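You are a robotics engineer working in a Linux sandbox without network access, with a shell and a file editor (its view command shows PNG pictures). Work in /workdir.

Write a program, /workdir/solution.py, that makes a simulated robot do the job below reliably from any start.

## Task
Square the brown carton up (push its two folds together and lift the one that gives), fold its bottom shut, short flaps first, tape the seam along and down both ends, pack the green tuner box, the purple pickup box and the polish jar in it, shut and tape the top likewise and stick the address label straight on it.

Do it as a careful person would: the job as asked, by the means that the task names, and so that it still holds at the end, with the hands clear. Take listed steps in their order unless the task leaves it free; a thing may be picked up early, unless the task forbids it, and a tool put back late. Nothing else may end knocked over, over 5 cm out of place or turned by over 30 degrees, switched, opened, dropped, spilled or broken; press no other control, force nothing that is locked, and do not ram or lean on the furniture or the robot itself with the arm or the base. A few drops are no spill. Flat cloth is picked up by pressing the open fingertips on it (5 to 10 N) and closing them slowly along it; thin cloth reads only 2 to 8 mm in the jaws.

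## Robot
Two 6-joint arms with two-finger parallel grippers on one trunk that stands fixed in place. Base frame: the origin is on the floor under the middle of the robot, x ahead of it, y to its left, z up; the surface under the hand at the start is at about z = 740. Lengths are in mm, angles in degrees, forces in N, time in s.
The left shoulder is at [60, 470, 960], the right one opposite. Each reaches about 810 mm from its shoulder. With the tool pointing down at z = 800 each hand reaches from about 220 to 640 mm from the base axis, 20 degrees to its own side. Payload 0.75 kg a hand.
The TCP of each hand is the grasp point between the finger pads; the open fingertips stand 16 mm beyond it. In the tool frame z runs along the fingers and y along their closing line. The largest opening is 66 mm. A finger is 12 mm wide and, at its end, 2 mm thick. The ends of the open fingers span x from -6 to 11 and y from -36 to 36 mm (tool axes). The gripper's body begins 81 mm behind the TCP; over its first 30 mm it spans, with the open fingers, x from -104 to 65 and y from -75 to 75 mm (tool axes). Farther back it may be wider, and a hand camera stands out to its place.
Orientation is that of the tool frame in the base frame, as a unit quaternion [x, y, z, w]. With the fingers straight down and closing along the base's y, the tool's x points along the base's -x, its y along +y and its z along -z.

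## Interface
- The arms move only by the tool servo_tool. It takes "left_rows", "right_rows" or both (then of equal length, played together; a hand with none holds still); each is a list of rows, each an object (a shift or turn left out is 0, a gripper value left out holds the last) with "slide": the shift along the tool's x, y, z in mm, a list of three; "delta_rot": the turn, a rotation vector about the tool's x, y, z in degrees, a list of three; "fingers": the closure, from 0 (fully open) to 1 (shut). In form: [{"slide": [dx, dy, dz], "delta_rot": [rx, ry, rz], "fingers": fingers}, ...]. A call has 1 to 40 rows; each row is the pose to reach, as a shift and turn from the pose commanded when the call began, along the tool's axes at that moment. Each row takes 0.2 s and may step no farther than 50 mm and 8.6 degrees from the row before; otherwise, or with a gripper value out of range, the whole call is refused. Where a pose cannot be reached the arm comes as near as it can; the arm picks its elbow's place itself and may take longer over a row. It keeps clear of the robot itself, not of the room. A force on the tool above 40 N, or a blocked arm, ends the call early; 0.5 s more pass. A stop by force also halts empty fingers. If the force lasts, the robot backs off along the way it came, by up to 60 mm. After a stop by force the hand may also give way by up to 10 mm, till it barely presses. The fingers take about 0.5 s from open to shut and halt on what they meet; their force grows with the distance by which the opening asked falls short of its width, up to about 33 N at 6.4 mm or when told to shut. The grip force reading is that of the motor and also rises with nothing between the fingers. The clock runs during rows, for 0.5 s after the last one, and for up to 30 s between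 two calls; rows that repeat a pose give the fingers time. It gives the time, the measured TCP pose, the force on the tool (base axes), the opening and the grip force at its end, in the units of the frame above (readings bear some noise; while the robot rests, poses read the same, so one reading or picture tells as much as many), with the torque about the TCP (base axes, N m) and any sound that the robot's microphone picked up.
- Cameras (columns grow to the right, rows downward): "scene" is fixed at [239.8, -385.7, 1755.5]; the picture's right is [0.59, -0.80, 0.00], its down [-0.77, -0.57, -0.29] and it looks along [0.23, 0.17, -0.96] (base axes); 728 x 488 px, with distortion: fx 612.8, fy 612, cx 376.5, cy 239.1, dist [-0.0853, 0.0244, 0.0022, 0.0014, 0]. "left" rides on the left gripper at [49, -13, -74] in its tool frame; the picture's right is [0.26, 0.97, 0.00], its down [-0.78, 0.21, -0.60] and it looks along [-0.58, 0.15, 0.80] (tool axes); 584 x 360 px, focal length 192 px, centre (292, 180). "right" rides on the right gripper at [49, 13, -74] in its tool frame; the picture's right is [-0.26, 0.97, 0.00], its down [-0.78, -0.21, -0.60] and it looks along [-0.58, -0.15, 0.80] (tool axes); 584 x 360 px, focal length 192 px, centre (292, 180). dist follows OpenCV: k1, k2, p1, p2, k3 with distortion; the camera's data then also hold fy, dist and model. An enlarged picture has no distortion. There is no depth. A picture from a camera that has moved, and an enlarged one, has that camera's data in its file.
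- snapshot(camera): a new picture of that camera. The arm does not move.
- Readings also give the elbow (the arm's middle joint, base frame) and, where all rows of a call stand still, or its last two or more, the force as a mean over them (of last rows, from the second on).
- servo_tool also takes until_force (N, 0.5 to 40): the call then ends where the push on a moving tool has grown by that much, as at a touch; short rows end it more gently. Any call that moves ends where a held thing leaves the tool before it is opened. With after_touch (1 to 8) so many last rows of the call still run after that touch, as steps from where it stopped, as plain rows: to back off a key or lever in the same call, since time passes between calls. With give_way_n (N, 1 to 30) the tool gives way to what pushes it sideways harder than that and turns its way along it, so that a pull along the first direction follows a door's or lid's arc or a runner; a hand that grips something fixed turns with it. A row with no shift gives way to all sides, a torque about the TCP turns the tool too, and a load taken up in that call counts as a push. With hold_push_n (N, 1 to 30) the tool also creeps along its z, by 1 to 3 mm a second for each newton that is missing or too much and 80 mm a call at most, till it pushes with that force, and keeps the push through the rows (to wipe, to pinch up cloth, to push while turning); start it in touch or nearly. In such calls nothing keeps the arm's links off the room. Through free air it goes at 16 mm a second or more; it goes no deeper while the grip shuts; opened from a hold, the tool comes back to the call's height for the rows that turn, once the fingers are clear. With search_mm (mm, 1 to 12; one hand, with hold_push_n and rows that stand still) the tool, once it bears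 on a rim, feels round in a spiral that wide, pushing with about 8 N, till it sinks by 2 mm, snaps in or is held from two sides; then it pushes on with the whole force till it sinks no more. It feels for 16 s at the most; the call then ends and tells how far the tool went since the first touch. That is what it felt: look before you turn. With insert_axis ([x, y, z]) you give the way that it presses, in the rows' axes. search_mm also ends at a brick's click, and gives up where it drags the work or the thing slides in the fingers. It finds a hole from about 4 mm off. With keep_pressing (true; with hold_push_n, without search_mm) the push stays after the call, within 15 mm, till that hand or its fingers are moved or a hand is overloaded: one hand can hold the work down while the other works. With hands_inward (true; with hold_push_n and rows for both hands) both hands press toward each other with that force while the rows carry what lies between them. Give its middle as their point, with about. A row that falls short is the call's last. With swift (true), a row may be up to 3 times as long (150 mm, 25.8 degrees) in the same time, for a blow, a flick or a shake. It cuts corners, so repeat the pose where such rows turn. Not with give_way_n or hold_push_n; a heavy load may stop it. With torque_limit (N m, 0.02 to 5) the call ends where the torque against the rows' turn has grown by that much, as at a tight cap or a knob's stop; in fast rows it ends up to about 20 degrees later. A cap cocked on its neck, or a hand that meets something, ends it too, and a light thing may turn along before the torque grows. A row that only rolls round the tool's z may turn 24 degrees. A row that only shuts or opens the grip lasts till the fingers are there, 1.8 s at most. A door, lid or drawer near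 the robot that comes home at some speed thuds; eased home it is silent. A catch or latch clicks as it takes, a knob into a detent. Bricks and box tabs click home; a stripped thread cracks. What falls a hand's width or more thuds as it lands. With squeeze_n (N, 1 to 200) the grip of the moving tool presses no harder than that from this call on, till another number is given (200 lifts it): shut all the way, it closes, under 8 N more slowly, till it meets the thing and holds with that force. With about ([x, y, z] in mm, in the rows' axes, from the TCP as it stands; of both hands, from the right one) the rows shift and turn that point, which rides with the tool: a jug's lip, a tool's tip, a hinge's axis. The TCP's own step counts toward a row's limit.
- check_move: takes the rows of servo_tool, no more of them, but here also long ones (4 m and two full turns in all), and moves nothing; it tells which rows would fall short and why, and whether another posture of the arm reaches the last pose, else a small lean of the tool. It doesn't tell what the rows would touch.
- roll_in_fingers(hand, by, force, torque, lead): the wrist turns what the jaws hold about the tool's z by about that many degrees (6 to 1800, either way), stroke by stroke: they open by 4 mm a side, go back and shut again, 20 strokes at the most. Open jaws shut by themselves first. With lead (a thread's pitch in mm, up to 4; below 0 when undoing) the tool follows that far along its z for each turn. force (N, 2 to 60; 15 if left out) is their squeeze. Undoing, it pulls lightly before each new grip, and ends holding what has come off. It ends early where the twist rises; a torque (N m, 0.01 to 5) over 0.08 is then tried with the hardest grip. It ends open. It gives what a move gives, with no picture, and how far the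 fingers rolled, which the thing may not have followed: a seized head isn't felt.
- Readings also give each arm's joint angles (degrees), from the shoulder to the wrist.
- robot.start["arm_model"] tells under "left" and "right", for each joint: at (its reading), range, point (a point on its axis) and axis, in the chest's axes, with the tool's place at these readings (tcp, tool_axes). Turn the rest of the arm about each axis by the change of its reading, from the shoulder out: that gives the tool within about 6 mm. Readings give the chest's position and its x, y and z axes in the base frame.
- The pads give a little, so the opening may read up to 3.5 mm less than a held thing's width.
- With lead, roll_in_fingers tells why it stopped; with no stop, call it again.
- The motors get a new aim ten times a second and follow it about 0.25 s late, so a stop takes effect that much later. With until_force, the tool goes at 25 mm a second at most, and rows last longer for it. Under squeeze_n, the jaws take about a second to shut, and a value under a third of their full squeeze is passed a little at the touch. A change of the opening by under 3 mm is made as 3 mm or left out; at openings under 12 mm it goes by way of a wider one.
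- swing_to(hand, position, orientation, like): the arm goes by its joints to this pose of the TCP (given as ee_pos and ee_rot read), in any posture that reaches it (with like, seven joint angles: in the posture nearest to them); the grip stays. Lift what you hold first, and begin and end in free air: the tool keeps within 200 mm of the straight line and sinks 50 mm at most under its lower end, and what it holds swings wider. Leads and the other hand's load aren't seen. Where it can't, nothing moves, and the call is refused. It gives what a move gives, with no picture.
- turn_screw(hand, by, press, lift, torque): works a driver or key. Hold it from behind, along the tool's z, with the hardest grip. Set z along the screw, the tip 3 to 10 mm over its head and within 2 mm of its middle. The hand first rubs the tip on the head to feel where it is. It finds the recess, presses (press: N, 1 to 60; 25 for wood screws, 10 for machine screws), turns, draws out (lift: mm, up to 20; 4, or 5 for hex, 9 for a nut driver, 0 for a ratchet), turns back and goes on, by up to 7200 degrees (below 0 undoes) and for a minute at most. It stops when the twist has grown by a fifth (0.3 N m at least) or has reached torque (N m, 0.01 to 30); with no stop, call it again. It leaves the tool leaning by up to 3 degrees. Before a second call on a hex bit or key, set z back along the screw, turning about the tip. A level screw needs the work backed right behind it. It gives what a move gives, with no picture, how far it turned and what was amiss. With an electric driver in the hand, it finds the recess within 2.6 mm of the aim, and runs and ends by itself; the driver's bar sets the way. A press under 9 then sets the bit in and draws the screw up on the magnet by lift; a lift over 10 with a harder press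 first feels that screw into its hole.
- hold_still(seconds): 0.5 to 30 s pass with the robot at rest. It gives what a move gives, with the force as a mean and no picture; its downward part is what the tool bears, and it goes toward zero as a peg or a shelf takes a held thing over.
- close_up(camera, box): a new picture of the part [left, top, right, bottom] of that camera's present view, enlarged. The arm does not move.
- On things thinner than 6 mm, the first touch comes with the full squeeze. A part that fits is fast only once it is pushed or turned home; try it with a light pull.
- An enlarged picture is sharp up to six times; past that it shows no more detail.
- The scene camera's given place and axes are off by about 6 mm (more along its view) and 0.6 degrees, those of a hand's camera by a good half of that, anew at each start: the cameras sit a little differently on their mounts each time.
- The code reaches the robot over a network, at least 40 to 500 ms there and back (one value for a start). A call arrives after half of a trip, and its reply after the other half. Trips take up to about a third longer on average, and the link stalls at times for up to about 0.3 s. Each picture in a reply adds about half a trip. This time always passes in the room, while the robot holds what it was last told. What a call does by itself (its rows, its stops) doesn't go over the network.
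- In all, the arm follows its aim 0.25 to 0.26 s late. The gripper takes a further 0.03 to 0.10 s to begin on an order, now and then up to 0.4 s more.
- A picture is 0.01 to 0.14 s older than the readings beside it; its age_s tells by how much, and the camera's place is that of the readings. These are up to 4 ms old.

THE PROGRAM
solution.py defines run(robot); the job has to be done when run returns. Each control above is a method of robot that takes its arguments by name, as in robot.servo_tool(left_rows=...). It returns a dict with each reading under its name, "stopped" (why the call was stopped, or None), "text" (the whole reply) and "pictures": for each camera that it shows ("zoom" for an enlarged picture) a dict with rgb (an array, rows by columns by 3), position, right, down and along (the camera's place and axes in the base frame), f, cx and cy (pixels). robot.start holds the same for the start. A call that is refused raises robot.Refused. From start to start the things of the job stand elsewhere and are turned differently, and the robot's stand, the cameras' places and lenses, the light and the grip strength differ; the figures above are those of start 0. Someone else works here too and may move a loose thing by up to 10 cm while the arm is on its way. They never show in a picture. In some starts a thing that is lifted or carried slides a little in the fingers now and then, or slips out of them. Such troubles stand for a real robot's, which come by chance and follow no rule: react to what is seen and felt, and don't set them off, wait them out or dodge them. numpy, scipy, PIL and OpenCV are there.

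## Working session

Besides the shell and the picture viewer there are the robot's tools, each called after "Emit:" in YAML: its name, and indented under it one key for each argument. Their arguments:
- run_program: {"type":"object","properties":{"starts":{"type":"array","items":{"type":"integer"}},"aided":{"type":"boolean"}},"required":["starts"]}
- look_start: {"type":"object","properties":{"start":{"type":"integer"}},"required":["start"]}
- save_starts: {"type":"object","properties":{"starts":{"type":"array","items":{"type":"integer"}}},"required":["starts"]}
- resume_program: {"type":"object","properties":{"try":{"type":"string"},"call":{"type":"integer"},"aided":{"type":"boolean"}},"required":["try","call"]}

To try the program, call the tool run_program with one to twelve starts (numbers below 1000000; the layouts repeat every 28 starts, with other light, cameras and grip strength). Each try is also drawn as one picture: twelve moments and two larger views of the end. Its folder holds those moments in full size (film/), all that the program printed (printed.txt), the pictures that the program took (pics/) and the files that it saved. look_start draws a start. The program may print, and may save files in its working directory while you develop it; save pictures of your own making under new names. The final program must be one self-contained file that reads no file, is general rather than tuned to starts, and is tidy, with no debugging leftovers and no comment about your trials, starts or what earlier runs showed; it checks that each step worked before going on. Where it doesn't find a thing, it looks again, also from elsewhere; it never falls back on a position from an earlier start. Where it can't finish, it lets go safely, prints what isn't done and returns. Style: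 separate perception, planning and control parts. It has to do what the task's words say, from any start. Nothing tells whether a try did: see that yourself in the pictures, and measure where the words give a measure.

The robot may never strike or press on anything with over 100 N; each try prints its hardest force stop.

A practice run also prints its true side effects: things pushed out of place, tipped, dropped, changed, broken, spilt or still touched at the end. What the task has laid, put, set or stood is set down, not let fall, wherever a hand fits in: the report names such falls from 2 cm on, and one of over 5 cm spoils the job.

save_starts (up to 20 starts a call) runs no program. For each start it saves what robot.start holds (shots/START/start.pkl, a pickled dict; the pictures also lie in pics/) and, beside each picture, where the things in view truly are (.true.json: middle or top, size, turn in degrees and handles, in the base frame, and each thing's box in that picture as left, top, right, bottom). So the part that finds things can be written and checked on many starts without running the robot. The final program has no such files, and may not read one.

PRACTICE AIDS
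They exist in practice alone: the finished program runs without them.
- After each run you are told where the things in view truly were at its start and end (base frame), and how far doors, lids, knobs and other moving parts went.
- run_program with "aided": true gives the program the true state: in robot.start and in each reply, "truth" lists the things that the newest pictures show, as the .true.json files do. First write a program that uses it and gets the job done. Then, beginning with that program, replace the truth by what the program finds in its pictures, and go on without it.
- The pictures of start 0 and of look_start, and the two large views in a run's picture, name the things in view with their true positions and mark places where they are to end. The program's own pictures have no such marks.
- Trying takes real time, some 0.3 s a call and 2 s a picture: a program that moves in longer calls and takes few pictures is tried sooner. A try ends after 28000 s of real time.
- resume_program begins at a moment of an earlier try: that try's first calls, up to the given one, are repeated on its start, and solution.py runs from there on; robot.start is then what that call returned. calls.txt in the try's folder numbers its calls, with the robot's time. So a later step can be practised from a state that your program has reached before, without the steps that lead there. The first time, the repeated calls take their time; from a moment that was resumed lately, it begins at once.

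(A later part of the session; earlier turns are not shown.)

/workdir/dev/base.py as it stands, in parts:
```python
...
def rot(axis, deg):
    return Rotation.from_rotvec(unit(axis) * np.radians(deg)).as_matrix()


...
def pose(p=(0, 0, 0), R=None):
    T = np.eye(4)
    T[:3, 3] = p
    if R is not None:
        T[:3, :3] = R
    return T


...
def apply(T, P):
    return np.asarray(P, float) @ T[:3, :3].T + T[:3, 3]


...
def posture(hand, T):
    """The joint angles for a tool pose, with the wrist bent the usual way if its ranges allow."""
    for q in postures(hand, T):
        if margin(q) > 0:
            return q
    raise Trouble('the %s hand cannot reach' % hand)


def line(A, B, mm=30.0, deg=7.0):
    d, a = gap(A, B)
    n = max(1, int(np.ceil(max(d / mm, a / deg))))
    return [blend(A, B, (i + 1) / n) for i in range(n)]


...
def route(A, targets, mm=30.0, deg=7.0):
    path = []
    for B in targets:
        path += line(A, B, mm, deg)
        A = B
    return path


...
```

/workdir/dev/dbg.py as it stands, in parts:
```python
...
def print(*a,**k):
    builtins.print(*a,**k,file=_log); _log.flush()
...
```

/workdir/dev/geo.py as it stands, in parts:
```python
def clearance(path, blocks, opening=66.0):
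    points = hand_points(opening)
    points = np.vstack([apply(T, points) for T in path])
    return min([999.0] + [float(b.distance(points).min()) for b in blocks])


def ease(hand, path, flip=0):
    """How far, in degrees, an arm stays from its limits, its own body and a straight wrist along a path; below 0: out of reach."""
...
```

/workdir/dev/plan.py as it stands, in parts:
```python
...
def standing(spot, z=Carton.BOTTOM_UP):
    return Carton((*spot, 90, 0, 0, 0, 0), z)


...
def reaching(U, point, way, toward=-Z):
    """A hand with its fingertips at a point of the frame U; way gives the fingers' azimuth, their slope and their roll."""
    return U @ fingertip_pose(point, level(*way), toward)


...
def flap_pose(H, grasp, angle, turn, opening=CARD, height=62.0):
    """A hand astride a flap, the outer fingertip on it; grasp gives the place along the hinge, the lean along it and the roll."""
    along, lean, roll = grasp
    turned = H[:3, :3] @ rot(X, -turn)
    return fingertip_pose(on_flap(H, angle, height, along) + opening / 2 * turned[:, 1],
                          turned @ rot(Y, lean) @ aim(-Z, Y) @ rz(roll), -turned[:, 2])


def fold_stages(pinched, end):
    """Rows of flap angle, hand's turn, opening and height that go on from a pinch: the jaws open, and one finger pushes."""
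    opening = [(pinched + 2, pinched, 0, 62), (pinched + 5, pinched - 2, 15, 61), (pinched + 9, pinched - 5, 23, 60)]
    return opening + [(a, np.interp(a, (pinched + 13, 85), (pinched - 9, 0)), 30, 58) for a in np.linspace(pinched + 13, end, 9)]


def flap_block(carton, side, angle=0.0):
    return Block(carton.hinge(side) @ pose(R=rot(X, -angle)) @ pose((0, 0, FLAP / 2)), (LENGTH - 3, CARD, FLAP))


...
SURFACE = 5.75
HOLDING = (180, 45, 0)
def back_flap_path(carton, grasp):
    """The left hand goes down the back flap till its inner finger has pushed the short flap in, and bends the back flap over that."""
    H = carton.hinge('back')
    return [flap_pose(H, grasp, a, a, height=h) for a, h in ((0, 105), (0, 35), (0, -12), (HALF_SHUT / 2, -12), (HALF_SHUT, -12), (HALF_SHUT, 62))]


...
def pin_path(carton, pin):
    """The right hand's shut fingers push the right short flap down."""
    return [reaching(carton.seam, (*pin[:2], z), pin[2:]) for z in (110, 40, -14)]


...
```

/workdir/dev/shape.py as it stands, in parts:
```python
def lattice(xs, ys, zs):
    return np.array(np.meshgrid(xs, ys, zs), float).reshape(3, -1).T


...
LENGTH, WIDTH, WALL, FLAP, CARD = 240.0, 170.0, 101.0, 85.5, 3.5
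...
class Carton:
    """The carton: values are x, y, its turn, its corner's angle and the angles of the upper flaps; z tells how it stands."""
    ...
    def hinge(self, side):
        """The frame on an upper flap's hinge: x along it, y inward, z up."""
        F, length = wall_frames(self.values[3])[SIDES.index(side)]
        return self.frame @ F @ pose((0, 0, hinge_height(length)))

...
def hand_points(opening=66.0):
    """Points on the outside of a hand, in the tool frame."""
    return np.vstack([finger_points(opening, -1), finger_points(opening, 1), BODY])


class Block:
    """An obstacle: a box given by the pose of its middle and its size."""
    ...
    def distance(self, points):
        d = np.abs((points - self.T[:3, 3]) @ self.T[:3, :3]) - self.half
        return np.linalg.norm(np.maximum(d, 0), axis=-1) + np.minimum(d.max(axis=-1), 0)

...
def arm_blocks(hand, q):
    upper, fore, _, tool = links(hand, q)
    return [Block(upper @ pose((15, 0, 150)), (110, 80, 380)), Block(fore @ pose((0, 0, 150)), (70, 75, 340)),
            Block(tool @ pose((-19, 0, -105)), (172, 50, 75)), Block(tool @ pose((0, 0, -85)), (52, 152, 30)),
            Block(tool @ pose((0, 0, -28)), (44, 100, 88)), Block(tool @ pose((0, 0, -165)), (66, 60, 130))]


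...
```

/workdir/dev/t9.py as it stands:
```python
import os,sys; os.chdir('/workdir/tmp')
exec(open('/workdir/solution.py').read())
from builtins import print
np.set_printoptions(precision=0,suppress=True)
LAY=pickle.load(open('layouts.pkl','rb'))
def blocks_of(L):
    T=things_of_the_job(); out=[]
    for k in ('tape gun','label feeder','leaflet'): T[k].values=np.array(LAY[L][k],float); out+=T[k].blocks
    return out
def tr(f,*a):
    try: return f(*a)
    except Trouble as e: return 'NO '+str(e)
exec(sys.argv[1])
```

```bash
cd /workdir; for r in 039 040 041 042 043; do echo == $r; grep -v '^ *$' runs/${r}_start4/log.txt | cut -c1-140 | head -17; done; ls runs/041_start4
```

```text
== 039
     ~ C 328,-217,876 y-62.0 t90; wall 87; Blrfb 62,60,-1,-1; Tlrfb 0,0,1,0
-1.0 [ 72.   34.4  77.9 -23.5  19.7  28.9] [ 52.1  39.4  71.4  76.4  45.4 -32.5] [14.1 29.2 78.7 34.1 83.  68.6]
[pin] t=169 | R 472,-240,916 lag 0,-2,-7 rot -1,0,0 F 3,2,8 w 0
[down] t=181 | L 292,-152,927 lag -1,4,-10 rot 1,0,0 F 1,-2,9 w 14
     ~ C 328,-218,876 y-62.0 t90; wall 87; Blrfb 95,109,-1,-1; Tlrfb 0,0,1,0
[b32] t=184 | L 297,-149,930 lag -7,0,-8 rot 1,1,0 F 0,0,7 w 14
     ~ C 328,-218,876 y-64.0 t90; wall 89; Blrfb 96,109,17,-1
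[b55] t=187 | L 331,-134,959 lag 8,3,1 rot 0,1,2 F -17,15,0 w 14
     ~ C 340,-207,902 y-73.0 t99; wall 92; Blrfb 96,122,28,8
[a92] t=190 | L 350,-130,933 lag 5,6,-10 rot 2,0,0 F -1,-4,8 w 27
     ~ C 348,-192,876 y-75.0 t90; wall 92; Blrfb 95,114,11,3; Tlrfb 0,0,-1,7
     ~ C 349,-189,876 y-70.0 t90; wall 89; Blrfb 73,69,7,1; Tlrfb 0,0,0,1
back bottom 0.7547448835568531 999.0 (0, 1, -30) 48
[top] t=204 | R 470,-142,995 lag -1,-3,-26 rot -3,1,1 F 11,5,16 w 20
     ~ C 317,-201,872 y-70.0 t86; wall 89; Blrfb 69,69,6,6; Tlrfb 0,0,15,0
[end] t=208 | R 446,-154,943 lag -2,0,-19 rot -1,2,0 F -6,-4,17 w 28
     ~ C 289,-210,886 y-70.0 t93; wall 89; Blrfb 69,69,6,-1; Tlrfb 0,0,3,0
== 040
     ~ C 328,-217,876 y-62.0 t90; wall 87; Blrfb 62,60,-1,-1; Tlrfb 0,0,1,0
[pin] t=171 | R 422,-266,915 lag 0,-3,-5 rot -1,0,0 F 3,2,8 w 0
[down] t=184 | L 446,-73,924 lag 0,2,-1 rot 0,0,0 F 0,0,8 w 3
     ~ C 328,-223,876 y-61.0 t90; wall 88; Blrfb 92,110,-1,0; Tlrfb 0,0,1,0
[b42] t=187 | L 447,-71,927 lag 1,2,-2 rot 2,-1,-1 F 1,-1,9 w 7
     ~ C 333,-221,876 y-60.0 t90; wall 87; Blrfb 99,111,-1,36; Tlrfb 0,0,-1,0
1.8673262594644093 19.273529595506155 (np.float64(-65.0), 1, -30) 30
     ~ C 333,-221,877 y-60.0 t90; wall 87; Blrfb 99,100,-1,37; Tlrfb 0,0,-1,0
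[over] t=195 | L 448,-71,926 lag 1,1,-2 rot 2,-1,-1 F -1,0,11 w 6 | R 486,-213,977 lag 1,-2,0 rot 0,0,0 F -10,-4,1 w 2
[out] t=199 | L 371,-26,981 lag -4,1,2 rot 0,0,-1 F 6,-10,-3 w 20 | R 486,-210,979 lag 2,-4,-1 rot -1,0,0 F -6,-1,1 w 2
     ~ C 332,-220,877 y-59.0 t90; wall 87; Blrfb 82,88,-1,35
[flat] t=204 | R 472,-224,930 lag 2,1,-2 rot 0,0,0 F -11,-3,11 w 3
     ~ C 283,-245,893 y-62.0 t95; wall 88; Blrfb 62,85,-1,7; Tlrfb 0,0,1,-1
[top] t=214 | L 272,-155,997 lag 15,8,-20 rot 2,5,4 F -7,-1,15 w 20
     ~ C 285,-235,893 y-68.0 t97; wall 91; Blrfb 62,78,7,3; Tlrfb 0,0,1,9
[end] t=218 | L 286,-151,964 lag 25,17,-28 rot 4,0,2 F -8,-9,16 w 32
     ~ C 288,-233,887 y-68.0 t95; wall 90; Blrfb 62,78,6,1; Tlrfb 0,0,1,15
== 041
     ~ C 333,-221,876 y-60.0 t90; wall 87; Blrfb 99,111,-1,36; Tlrfb 0,0,-1,0
28.2532207524618 2.9514040176624903 (np.float64(-85.0), 1, -45) 58
     ~ C 333,-221,877 y-60.0 t90; wall 87; Blrfb 99,100,-1,37; Tlrfb 0,0,-1,0
[over] t=195 | L 448,-70,927 lag 1,1,-2 rot 2,-1,-1 F -1,0,10 w 6 | R 496,-231,977 lag 1,-1,0 rot 0,0,0 F -13,-3,0 w 2
[out] t=199 | L 370,-25,980 lag -4,0,2 rot 0,0,-1 F 6,-11,-2 w 20 | R 496,-228,979 lag 2,-4,-2 rot 0,0,0 F -10,-1,0 w 2
     ~ C 331,-221,877 y-59.0 t90; wall 87; Blrfb 82,88,-1,34
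[flat] t=205 | R 480,-240,928 lag 4,0,-1 rot 0,-1,0 F -17,-3,9 w 0
     ~ C 359,-209,876 y-59.0 t91; wall 87; Blrfb 90,90,-1,90; Tlrfb 0,0,-1,12
[top] t=215 | L 357,-115,972 lag -2,2,-4 rot 0,1,0 F 4,-7,5 w 2
     ~ C 359,-208,876 y-59.0 t91; wall 87; Blrfb 90,90,43,90; Tlrfb 0,0,-1,13
[end] t=219 | L 370,-110,965 lag 9,11,-39 rot 4,1,0 F -9,7,20 w 31
     ~ C 360,-207,876 y-60.0 t91; wall 87; Blrfb 90,90,47,90; Tlrfb 0,0,-1,13
[hold] t=222 | L 391,-96,933 lag 4,3,-1 rot 0,-1,0 F 0,-4,18 w 66
     ~ C 358,-204,876 y-64.0 t90; wall 87; Blrfb 90,90,90,90; Tlrfb 0,0,-4,6
== 042
     ~ C 358,-204,876 y-64.0 t90; wall 87; Blrfb 90,90,90,90; Tlrfb 0,0,-4,6
[hold] t=228 | L 426,-150,934 lag 5,-5,-3 rot -1,-1,0 F -9,15,9 w 65
[-22.6  22.2 134.7  99.9  15.9  50.7]
[lifted] t=238 | R 423,-559,858 lag 7,-2,13 rot 0,-2,0 F 0,1,-14 w 22
     ~ C 356,-199,876 y-67.0 t90; gun 457,-536,874 y10.0 t1; wall 88; Blrfb 89,89,90,89
     ~ C 356,-199,876 y-67.0 t90; gun 458,-536,874 y10.0 t1; wall 88; Blrfb 89,89,90,89
[before] t=247 roller -158,8,-58 phi -15 lag -2,-2,15 F 7,11,-7 w 22 
     ~ C 356,-199,876 y-67.0 t90; gun 529,-399,986 y141.0 t82; wall 88; Blrfb 89,89,90,89
[pressed] t=250 roller -128,2,-45 phi -16 lag -4,1,3 F -10,-14,-3 w 22 
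     ~ C 356,-199,876 y-67.0 t90; gun 522,-372,997 y137.0 t84; wall 88; Blrfb 89,89,90,89
[edge] t=253 roller -127,3,0 phi -16 lag -6,2,6 F -4,-2,-13 w 22 
     ~ C 356,-199,876 y-67.0 t90; gun 522,-371,1043 y139.0 t83; wall 88; Blrfb 89,89,90,89
[top] t=256 roller -101,12,-4 phi 5 lag 15,-1,20 F -10,-3,-9 w 24 
     ~ C 356,-199,876 y-67.0 t90; gun 491,-308,1066 y-100.0 t81; wall 88; Blrfb 89,89,90,89
     ~ C 356,-199,876 y-67.0 t90; gun 491,-308,1066 y-100.0 t81; wall 88; Blrfb 89,89,90,89
0 56,1,93,-50,52,42
120 80,50,33,-70,90,22
== 043
[above] t=249 roller -101,6,23 phi 11 lag 0,1,17 F -3,11,-11 w 22 
[pressed] t=255 roller -101,0,17 phi 13 lag -2,0,1 F 2,-10,23 w 22 
     ~ C 354,-200,876 y-67.0 t90; gun 487,-281,1089 y-65.0 t90; wall 88; Blrfb 90,90,90,90; Tlrfb -,0,1,-
[rolled] t=258 roller -71,7,17 phi 15 lag 7,-4,1 F -6,9,10 w 22  heard: rip
     ~ C 354,-201,876 y-67.0 t90; gun 469,-251,1090 y-66.0 t90; wall 88; Blrfb 90,90,90,90; Tlrfb -,0,2,-
[pressed] t=266 roller -108,4,12 phi -21 lag 5,-3,3 F 0,-2,9 w 22 
     ~ C 355,-201,876 y-67.0 t90; gun 517,-359,1047 y113.0 t90; wall 88; Blrfb 90,90,90,90; Tlrfb -,0,1,-
[rolled] t=269 roller -62,5,12 phi -13 lag 2,-3,3 F -5,-10,7 w 22  heard: rip, rip
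     ~ C 355,-201,876 y-67.0 t90; gun 492,-301,1059 y114.0 t90; wall 88; Blrfb 90,90,90,90; Tlrfb -,0,1,-
[pressed] t=277 roller -106,4,8 phi -38 lag 2,-2,4 F -2,-1,8 w 23 
     ~ C 355,-201,876 y-67.0 t90; gun 528,-382,1008 y113.0 t90; wall 88; Blrfb 90,90,90,90; Tlrfb -,0,1,-
[rolled] t=280 roller -61,9,9 phi -13 lag 1,-3,7 F -1,0,-2 w 23  heard: rip, rip
     ~ C 355,-201,876 y-67.0 t90; gun 490,-300,1056 y115.0 t89; wall 88; Blrfb 90,90,90,90; Tlrfb -,0,1,-
calls.txt
film
film.png
log.txt
pics
printed.txt
solution.py
states.pkl
```

```bash
cd /workdir; cat > tmp/a.py <<'E'
def thick(c,side,angle=0.): return Block(c.hinge(side)@pose(R=rot(X,-angle))@pose((0,-40+CARD/2,FLAP/2)),(LENGTH-3,80,FLAP))
for spot,z in (((440,-160,44),Carton.BOTTOM_UP),((440,-160,51),Carton.TOP_UP),((400,-200,37),Carton.TOP_UP),((380,-180,51),Carton.BOTTOM_UP)):
    c=standing(spot,z); H=c.hinge('front'); LT=back_flap_path(c,(88,45,180))[-2]; left=arm_blocks('left',posture('left',LT))
    print(spot)
    for P in (48,40,32):
        o=[]
        for along in (0,30,60,85):
            for lean in (-45,-30,-15,0,15,30,45):
                for roll in (0,180):
                    g=(along,lean,roll); path=[flap_pose(H,g,0,0,height=107)]+[flap_pose(H,g,a,a) for a in (0,P/2,P)]+[flap_pose(H,g,*r) for r in fold_stages(P,90)[3::2]]
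                    o.append((round(ease('right',path)),round(clearance(path,left,30)),round(clearance(path,[flap_block(c,'back',42)],30)),g))
        print('  ',P,sorted([x for x in o if x[1]>15],reverse=True)[:4])
    o=[]
    for x in (-80,-87,-95):
      for y in (10,20,30):
        for az in (-20,-10,0,10,20):
          for d in (35,42,48,55):
            for roll in (0,180):
                path=pin_path(c,(x,y,az,d,roll)); o.append((round(min(ease('right',path),20)+clearance(line(path[0],path[2],25),[thick(c,'front'),thick(c,'back'),thick(c,'back',42)],0)),round(ease('right',path)),(x,y,az,d,roll)))
    print('  pin',sorted([x for x in o if x[1]>5],reverse=True)[:3],sorted([x for x in o if x[1]>5 and x[2][0]==-87],reverse=True)[:2])
E
python3 dev/t9.py "$(cat tmp/a.py)"
```

```text
(440, -160, 44)
   48 [(-99, 145, 0, (85, 45, 0)), (-99, 143, -1, (85, 45, 180)), (-99, 133, 1, (85, 30, 0)), (-99, 121, 0, (60, 45, 0))]
   40 [(2, 52, 2, (85, -30, 0)), (1, 27, 2, (60, -30, 0)), (-99, 146, 5, (85, 45, 0)), (-99, 143, 6, (85, 45, 180))]
   32 [(12, 51, 0, (85, -30, 0)), (10, 26, 0, (60, -30, 0)), (4, 18, 3, (85, -15, 180)), (3, 71, 2, (85, -15, 0))]
  pin [(35, 16, (-95, 30, -10, 35, 180)), (35, 15, (-95, 20, -10, 35, 180)), (34, 14, (-95, 10, -10, 35, 180))] [(32, 6, (-87, 30, 0, 35, 180)), (29, 17, (-87, 30, -10, 35, 180))]
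(440, -160, 51)
   48 [(7, 51, 1, (85, -30, 0)), (6, 27, 1, (60, -30, 0)), (-99, 145, 0, (85, 45, 0)), (-99, 143, -1, (85, 45, 180))]
   40 [(17, 52, 2, (85, -30, 0)), (16, 27, 2, (60, -30, 0)), (7, 19, 0, (30, -15, 0)), (7, 18, -1, (85, -15, 180))]
   32 [(27, 51, 0, (85, -30, 0)), (26, 26, 0, (60, -30, 0)), (19, 46, 2, (60, -15, 0)), (19, 18, 3, (85, -15, 180))]
  pin [(33, 13, (-95, 30, -10, 35, 180)), (33, 9, (-95, 30, 0, 42, 180)), (32, 6, (-87, 30, 0, 35, 180))] [(32, 6, (-87, 30, 0, 35, 180)), (27, 11, (-87, 30, 0, 42, 180))]
(400, -200, 37)
   48 [(12, 65, -1, (0, 45, 0)), (12, 51, 1, (85, -30, 0)), (11, 63, -1, (0, 45, 180)), (10, 27, 1, (60, -30, 0))]
   40 [(20, 52, 2, (85, -30, 0)), (18, 66, 0, (0, 45, 0)), (18, 64, 0, (0, 45, 180)), (18, 27, 2, (60, -30, 0))]
   32 [(28, 51, 0, (85, -30, 0)), (26, 71, 2, (85, -15, 0)), (26, 26, 0, (60, -30, 0)), (26, 18, 3, (85, -15, 180))]
  pin [(53, 25, (-95, 30, 0, 35, 180)), (48, 25, (-95, 30, 0, 35, 0)), (47, 24, (-95, 20, 0, 35, 180))] [(46, 26, (-87, 30, 0, 35, 180)), (44, 25, (-87, 20, 0, 35, 180))]
(380, -180, 51)
   48 [(8, 51, 1, (85, -30, 0)), (6, 27, 1, (60, -30, 0)), (-99, 145, 0, (85, 45, 0)), (-99, 143, -1, (85, 45, 180))]
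   40 [(15, 52, 2, (85, -30, 0)), (13, 27, 2, (60, -30, 0)), (7, 71, 0, (85, -15, 0)), (7, 47, 0, (60, -15, 0))]
   32 [(22, 51, 0, (85, -30, 0)), (21, 26, 0, (60, -30, 0)), (16, 18, 3, (85, -15, 180)), (15, 71, 2, (85, -15, 0))]
  pin [(38, 6, (-95, 30, 0, 35, 180)), (34, 14, (-95, 30, -10, 35, 180)), (34, 14, (-95, 20, -10, 35, 180))] [(32, 7, (-87, 30, 0, 35, 180)), (30, 6, (-87, 20, 0, 35, 180))]
```

```bash
cd /workdir; cat > tmp/a.py <<'E'
for spot,z in (((440,-160,44),Carton.BOTTOM_UP),((440,-160,51),Carton.TOP_UP),((400,-200,37),Carton.TOP_UP),((380,-180,51),Carton.BOTTOM_UP),((420,-180,37),Carton.TOP_UP)):
    c=standing(spot,z); H=c.hinge('front'); LT=back_flap_path(c,(88,45,180))[-2]; left=arm_blocks('left',posture('left',LT))
    print(spot); P=48; o=[]
    for along in (-60,-88):
        for lean in (-60,-52,-45,-37,-30):
            for roll in (0,180):
                g=(along,lean,roll); path=[flap_pose(H,g,0,0,height=107)]+[flap_pose(H,g,a,a) for a in (0,P/2,P)]+[flap_pose(H,g,*r) for r in fold_stages(P,90)[3::2]]
                o.append((round(ease('left',path)),round(ease('left',path+route(path[-1],[reaching(c.seam,(15,0,SURFACE),HOLDING)]))),g))
    print('  L front',sorted(o,reverse=True)[:4])
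    o=[]; H=c.hinge('back')
    for along in (-85,-60,-30):
        for lean in (-45,-30,-15,0,15):
            for roll in (0,180):
                g=(along,lean,roll); path=[flap_pose(H,g,40,40,height=120)]+[flap_pose(H,g,a,a) for a in (40,50)]; p2=[flap_pose(H,g,*r) for r in fold_stages(50,90)[3::2]]
                fr=Block(c.hinge('front')@pose((0,-38,FLAP/2)),(LENGTH-3,80,FLAP))
                D=np.vstack([hand_points(46),lattice((-25,25),np.linspace(-75,75,13),(-72,-97))])
                o.append((round(ease('right',path+p2)),round(clearance(path,left,30)),round(min(fr.distance(apply(T,D)).min() for T in path+p2)),g))
    print('  R back',sorted([x for x in o if x[1]>15],key=lambda x:-min(x[0],x[2]+8))[:4])
E
python3 dev/t9.py "$(cat tmp/a.py)"
```

```text
(440, -160, 44)
  L front [(-2, -2, (-60, -60, 0)), (-2, -2, (-88, -45, 0)), (-3, -3, (-60, -60, 180)), (-17, -17, (-60, -52, 0))]
  R back [(18, 142, 10, (-85, -45, 180)), (22, 117, 0, (-60, -45, 180)), (7, 140, 3, (-85, -45, 0)), (7, 115, -5, (-60, -45, 0))]
(440, -160, 51)
  L front [(1, 1, (-60, -52, 0)), (0, 0, (-60, -52, 180)), (-17, -17, (-88, -52, 0)), (-23, -23, (-60, -60, 0))]
  R back [(10, 117, 0, (-60, -45, 180)), (4, 142, 10, (-85, -45, 180)), (16, 138, -6, (-85, -30, 180)), (15, 87, -12, (-30, -45, 180))]
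(400, -200, 37)
  L front [(11, 6, (-88, -37, 0)), (0, 0, (-60, -45, 0)), (-8, -8, (-88, -45, 0)), (-27, -27, (-60, -52, 0))]
  R back [(29, 142, 10, (-85, -45, 180)), (31, 117, 0, (-60, -45, 180)), (36, 138, -6, (-85, -30, 180)), (33, 87, -12, (-30, -45, 180))]
(380, -180, 51)
  L front [(-16, -16, (-88, -52, 0)), (-25, -25, (-88, -60, 180)), (-27, -27, (-60, -60, 180)), (-46, -46, (-88, -52, 180))]
  R back [(22, 142, 10, (-85, -45, 180)), (26, 117, 0, (-60, -45, 180)), (32, 138, -6, (-85, -30, 180)), (1, 140, 3, (-85, -45, 0))]
(420, -180, 37)
  L front [(14, 10, (-88, -37, 0)), (4, 4, (-60, -45, 0)), (-1, -1, (-88, -45, 0)), (-16, -16, (-60, -52, 0))]
  R back [(25, 142, 10, (-85, -45, 180)), (27, 117, 0, (-60, -45, 180)), (31, 138, -6, (-85, -30, 180)), (29, 87, -12, (-30, -45, 180))]
```

```bash
cd /workdir; wc -l dev/*.py; cat dev/base.py
```

```text
   355 dev/base.py
   253 dev/base_old.py
    26 dev/bird.py
    27 dev/camerr.py
   128 dev/dbg.py
     6 dev/dry_more.py
    18 dev/e1.py
     6 dev/e2.py
    11 dev/e3.py
    12 dev/e4.py
    35 dev/e5.py
    18 dev/e6.py
    23 dev/e7.py
    16 dev/e8.py
     6 dev/ed.py
   217 dev/eye.py
   167 dev/find.py
    48 dev/fitcam.py
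    27 dev/fitcam2.py
    32 dev/fitj.py
    30 dev/fitj2.py
    91 dev/geo.py
    20 dev/gun0.py
    23 dev/gungeo.py
   569 dev/job.py
    16 dev/lay.py
    19 dev/mont.py
   472 dev/plan.py
    10 dev/plat.py
   183 dev/shape.py
   104 dev/sq.py
    49 dev/t1.py
    30 dev/t2.py
    26 dev/t3.py
    13 dev/t4.py
    21 dev/t5.py
    20 dev/t6.py
    13 dev/t7.py
    22 dev/t8.py
    13 dev/t9.py
    13 dev/viewcal.py
     5 dev/x.py
     7 dev/x2.py
  3200 total
import copy
import re

import numpy as np
import cv2
from scipy.optimize import least_squares
from scipy.spatial.transform import Rotation

HANDS = ('left', 'right')
SIDE = {'left': 1.0, 'right': -1.0}
TABLE = 740.0
X, Y, Z = np.eye(3)


def vec(*a):
    return np.array(a, float)


def unit(v):
    v = np.asarray(v, float)
    return v / np.linalg.norm(v)


def rot(axis, deg):
    return Rotation.from_rotvec(unit(axis) * np.radians(deg)).as_matrix()


def rotvec(R):
    return np.degrees(Rotation.from_matrix(R).as_rotvec())


def from_rotvec(v):
    return Rotation.from_rotvec(np.radians(v)).as_matrix()


def pose(p=(0, 0, 0), R=None):
    T = np.eye(4)
    T[:3, 3] = p
    if R is not None:
        T[:3, :3] = R
    return T


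def inv(T):
    return pose(-T[:3, :3].T @ T[:3, 3], T[:3, :3].T)


def apply(T, P):
    return np.asarray(P, float) @ T[:3, :3].T + T[:3, 3]


def shifted(T, d):
    return pose(T[:3, 3] + d, T[:3, :3])


def aim(along, closing):
    """Tool axes with the fingers along one direction and the jaws' line nearest to another."""
    z = unit(along)
    y = unit(np.asarray(closing, float) - z * np.dot(closing, z))
    return np.column_stack([np.cross(y, z), y, z])


def blend(A, B, t):
    return pose(A[:3, 3] * (1 - t) + B[:3, 3] * t,
                A[:3, :3] @ from_rotvec(t * rotvec(A[:3, :3].T @ B[:3, :3])))


def gap(A, B):
    return np.linalg.norm(A[:3, 3] - B[:3, 3]), np.linalg.norm(rotvec(A[:3, :3].T @ B[:3, :3]))


LOW = vec(-175, -104, 2, -175, -105, -175)
HIGH = vec(175, 70, 178, 175, 126, 175)
UPPER, FORE, HAND = vec(60, 0, 300), 300.0, 200.0


def rz(d):
    c, s = np.cos(np.radians(d)), np.sin(np.radians(d))
    return np.array([[c, -s, 0], [s, c, 0], [0, 0, 1.0]])


def ry(d):
    c, s = np.cos(np.radians(d)), np.sin(np.radians(d))
    return np.array([[c, 0, s], [0, 1.0, 0], [-s, 0, c]])


def links(hand, q):
    """Frames of the upper arm, the forearm, the wrist and the tool."""
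    s = SIDE[hand]
    base = rz(-s * q[0])
    upper = pose((60, 470 * s, 960), base @ ry(q[1]))
    fore = pose(apply(upper, UPPER), base @ ry(q[1] + q[2]))
    wrist = pose(apply(fore, (0, 0, FORE)), fore[:3, :3] @ rz(-s * q[3]) @ ry(q[4]))
    tool = pose(apply(wrist, (0, 0, HAND)), wrist[:3, :3] @ rz(-s * q[5]))
    return upper, fore, wrist, tool


def forward(hand, q):
    return links(hand, q)[3]


def postures(hand, T):
    """Joint angles that give a tool pose, whether within the joints' ranges or not."""
    s = SIDE[hand]
    w = T[:3, 3] - HAND * T[:3, 2] - (60, 470 * s, 960)
    q1 = -s * np.degrees(np.arctan2(w[1], w[0]))
    r, a = np.hypot(w[0], w[1]), np.linalg.norm(UPPER)
    d = np.hypot(r, w[2])
    c = (d * d - a * a - FORE * FORE) / (2 * a * FORE)
    if abs(c) > 1:
        return []
    bend = np.arccos(c)
    lean = np.arctan2(r, w[2]) - np.arctan2(FORE * np.sin(bend), a + FORE * np.cos(bend))
    crank = np.arctan2(UPPER[0], UPPER[2])
    q2, q3 = np.degrees(lean - crank), np.degrees(bend + crank)
    M = (rz(-s * q1) @ ry(q2 + q3)).T @ T[:3, :3]
    out = []
    for k in (1, -1):
        q5 = k * np.degrees(np.arccos(np.clip(M[2, 2], -1, 1)))
        q4 = np.degrees(np.arctan2(k * M[1, 2], k * M[0, 2]))
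        q6 = np.degrees(np.arctan2(k * M[2, 1], -k * M[2, 0]))
        out.append(vec(q1, q2, q3, -s * q4, q5, -s * q6))
    return out


def margin(q):
    return float(np.min(np.minimum(q - LOW, HIGH - q)))


def posture(hand, T):
    """The joint angles for a tool pose, with the wrist bent the usual way if its ranges allow."""
    for q in postures(hand, T):
        if margin(q) > 0:
            return q
    raise Trouble('the %s hand cannot reach' % hand)


def line(A, B, mm=30.0, deg=7.0):
    d, a = gap(A, B)
    n = max(1, int(np.ceil(max(d / mm, a / deg))))
    return [blend(A, B, (i + 1) / n) for i in range(n)]


class Trouble(Exception):
    """A step that did not work."""


def follow(hand, path, q):
    """The joint angles along a path for an arm that begins at q; None where it is out of reach."""
    out = []
    for T in path:
        qs = postures(hand, T)
        if not qs:
            return None
        q = min(qs, key=lambda c: np.abs(c - q)[3:].sum())
        out.append(q)
    return np.array(out)


STIFFNESS = vec(2.5, 5.0, 4.0, 1.0, 1.5, 0.5)


def torques(hand, q, loads):
    """Joint torques in N m from forces, each given as (link, point in the link's frame, force)."""
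    frames, s = links(hand, q), SIDE[hand]
    upper, fore, wrist, tool = frames
    axes = np.array([-s * Z, upper[:3, 1], upper[:3, 1], -s * fore[:3, 2], wrist[:3, 1], -s * tool[:3, 2]])
    points = np.array([F[:3, 3] for F in (upper, upper, fore, wrist, wrist, tool)])
    total = np.zeros(6)
    for link, point, force in loads:
        n = (2, 4, 5, 6)[link]
        total[:n] += (axes * np.cross(apply(frames[link], point) - points, force)).sum(1)[:n] / 1000
    return total


WEIGHTS = [(0, (20, 0, 205), -7.75 * Z), (1, (0, 0, 186), -7.16 * Z), (2, (0, 0, 46), -1.13 * Z), (3, (-5, 0, -90), -5.89 * Z)]


def refined(hand, q, position):
    """Joint readings, made to agree with the finer reading of the hand's position."""
    p = forward(hand, q)[:3, 3]
    J = np.column_stack([(forward(hand, q + 0.1 * e)[:3, 3] - p) / 0.1 for e in np.eye(6)])
    return q + J.T @ np.linalg.solve(J @ J.T + np.eye(3), np.asarray(position, float) - p)


class Arm:
    """One arm: where it truly is, where it is wanted, and the order that makes up for offsets, sag and friction."""

    def __init__(self, hand):
        self.hand = hand
        self.offset = np.zeros(6)
        self.bias = np.zeros(6)
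        self.drag = np.zeros(6)
        self.push, self.point, self.load = np.zeros(3), vec(0, 0, 16), []
        self.read = self.want = self.sent = None
        self.in_step = False

    @property
    def q(self):
        return self.read + self.offset

    @property
    def at(self):
        return forward(self.hand, self.q)

    @property
    def goal(self):
        return forward(self.hand, self.want)

    @property
    def lag(self):
        return self.goal[:3, 3] - self.at[:3, 3]

    def stay(self):
        self.want, self.sent, self.drag, self.push = self.q, forward(self.hand, self.read), np.zeros(6), np.zeros(3)
        self.in_step = False

    def order(self, q, drag, push):
        weight = torques(self.hand, q, WEIGHTS)
        sag = vec(0, 0.17, -0.1, 0, 0, 0) - vec(0, 0.25, 0, 0.79, 1.0, 0) * weight
        friction = vec(0.2, 0.56 + 0.07 * abs(weight[1]), 0.4, 0.23, 0.24, 0.2)
        effort = torques(self.hand, q, [(3, self.point, push)] + self.load) / STIFFNESS
        return np.clip(q - self.offset + sag + effort + self.bias + drag * friction, LOW + 0.3, HIGH - 0.3)

    def orders(self, qs, pushes):
        want, drag, out = self.want, self.drag, []
        for q, push in zip(qs, pushes):
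            drag = np.clip(drag + (q - want) / 0.25, -1, 1)
            want = q
            out.append((want, drag, push, forward(self.hand, self.order(q, drag, push))))
        return out


class Rig:
    """The two arms, driven by true poses."""

    def __init__(self, robot):
        self.robot = robot
        self.arm = {h: Arm(h) for h in HANDS}
        self.take(robot.start)
        for arm in self.arm.values():
            arm.stay()

    def take(self, reply):
        self.reply = reply
        for h, arm in self.arm.items():
            arm.read = refined(h, np.delete(np.array(reply[h + '_joint angles'], float), 2), reply[h + '_ee_pos'])
            arm.force = np.array(reply.get(h + '_mean force', reply[h + '_force']), float)
            arm.width = reply[h + '_grip_width']
        return reply

    def goal(self, hand):
        return self.arm[hand].goal

    def at(self, hand):
        return self.arm[hand].at

    def play(self, paths, fingers=None, **options):
        """Takes the hands through their poses, one pose a row."""
        joints = {}
        for h, path in paths.items():
            qs = follow(h, path, self.arm[h].want)
            if qs is None or min(margin(q) for q in qs) < 0 or np.abs(np.diff(np.vstack([self.arm[h].want, qs]), axis=0)).max() > 90:
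                print('unreachable', h, None if qs is None else np.vstack([self.arm[h].want, qs]).round().astype(int))
                raise Trouble('the %s hand cannot reach' % h)
            joints[h] = list(qs)
        return self.drive(joints, fingers, **options)

    def drive(self, joints, fingers=None, push=None, loose=False, **options):
        """Plays joint angles; push gives the force that a hand is to exert at the end, or one for each row."""
        n, plan = max(len(qs) for qs in joints.values()), {}
        for h, qs in joints.items():
            arm = self.arm[h]
            forces = np.asarray((push or {}).get(h, arm.push), float)
            forces = np.linspace(arm.push, forces, n + 1)[1:] if forces.ndim == 1 else forces
            plan[h] = arm.orders(qs + qs[-1:] * (n - len(qs)), forces)
        steps, grips, last = [], [], {h: self.arm[h].sent for h in plan}
        for i in range(n):
            k = max(len(line(last[h], plan[h][i][3], 48.0, 8.3)) for h in plan)
            steps += [{h: (*plan[h][i][:3], blend(last[h], plan[h][i][3], (j + 1) / k)) for h in plan} for j in range(k)]
            grips += [{h: {'fingers': float(np.ravel(f)[min(i, np.size(f) - 1)])} for h, f in (fingers or {}).items()}] * k
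            last = {h: plan[h][i][3] for h in plan}
        first = 0
        while first < len(steps):
            part, rows = steps[first:first + 40], {}
            for h in plan:
                moves = [inv(self.arm[h].sent) @ step[h][3] for step in part]
                rows[h + '_rows'] = [{'slide': D[:3, 3].tolist(), 'delta_rot': rotvec(D[:3, :3]).tolist(), **grip.get(h, {})}
                                     for D, grip in zip(moves, grips[first:])]
            reply = self.take(self.robot.servo_tool(**rows, **options))
            stop = reply['stopped']
            row = re.search(r'row (\d+)', stop or '')
            done = min(int(row.group(1)), len(part)) if row else len(part)
            first += done
            for h in plan:
                arm = self.arm[h]
                arm.want, arm.drag, arm.push, arm.sent = part[done - 1][h]
                if stop and (len(plan) == 1 or h in stop or not row):
                    arm.stay()
            if stop and not (loose and 'left the tool' in stop):
                break
        return reply

    def move(self, hand, *targets, mm=30.0, deg=7.0, fingers=None, push=None, **options):
        path = route(self.goal(hand), targets, mm, deg)
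        return self.play({hand: path}, None if fingers is None else {hand: fingers}, push=None if push is None else {hand: push}, **options)

    def touch(self, hand, way, distance, give=4.0, step=3.0):
        """Steps on from free air till the hand stays behind by give; tells whether it met something."""
        arm, way = self.arm[hand], unit(way)
        least = np.inf
        for _ in range(int(np.ceil(distance / step))):
            self.move(hand, shifted(arm.goal, step * way))
            least = min(least, arm.lag @ way)
            if self.reply['stopped'] or arm.lag @ way > least + give:
                return True
        return False

    def both(self, L, R, mm=30.0, deg=7.0, fingers=None, **options):
        ends = {'left': L, 'right': R}
        n = max(len(line(self.goal(h), T, mm, deg)) for h, T in ends.items())
        return self.play({h: [blend(self.goal(h), T, (i + 1) / n) for i in range(n)] for h, T in ends.items()}, fingers, **options)

    def grip(self, hand, closure, rows=3, **options):
        return self.drive({hand: [self.arm[hand].want] * rows}, {hand: closure}, **options)

    def swing(self, hand, q):
        arm = self.arm[hand]
        drag = np.clip((q - arm.q) / 0.25, -1, 1)
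        order = arm.order(q, drag, np.zeros(3))
        T = forward(hand, order)
        reply = self.take(self.robot.swing_to(hand=hand, position=T[:3, 3].tolist(), like=np.insert(order, 2, 0.0).tolist(),
                                              orientation=Rotation.from_matrix(T[:3, :3]).as_quat().tolist()))
        arm.want, arm.drag, arm.push, arm.sent, arm.in_step = q, drag, np.zeros(3), T, True
        if reply['stopped']:
            arm.stay()
        return reply

    def trim(self, hand):
        """In free air: takes what the arm still lags, as under a load, into its later orders."""
        arm = self.arm[hand]
        arm.bias = np.clip(arm.bias + arm.want - arm.q, -6, 6)


def route(A, targets, mm=30.0, deg=7.0):
    path = []
    for B in targets:
        path += line(A, B, mm, deg)
        A = B
    return path


def tip_pose(P, R):
    """The tool pose that has the fingertips' middle at P."""
    return pose(np.asarray(P, float) - 16.0 * R[:, 2], R)
```

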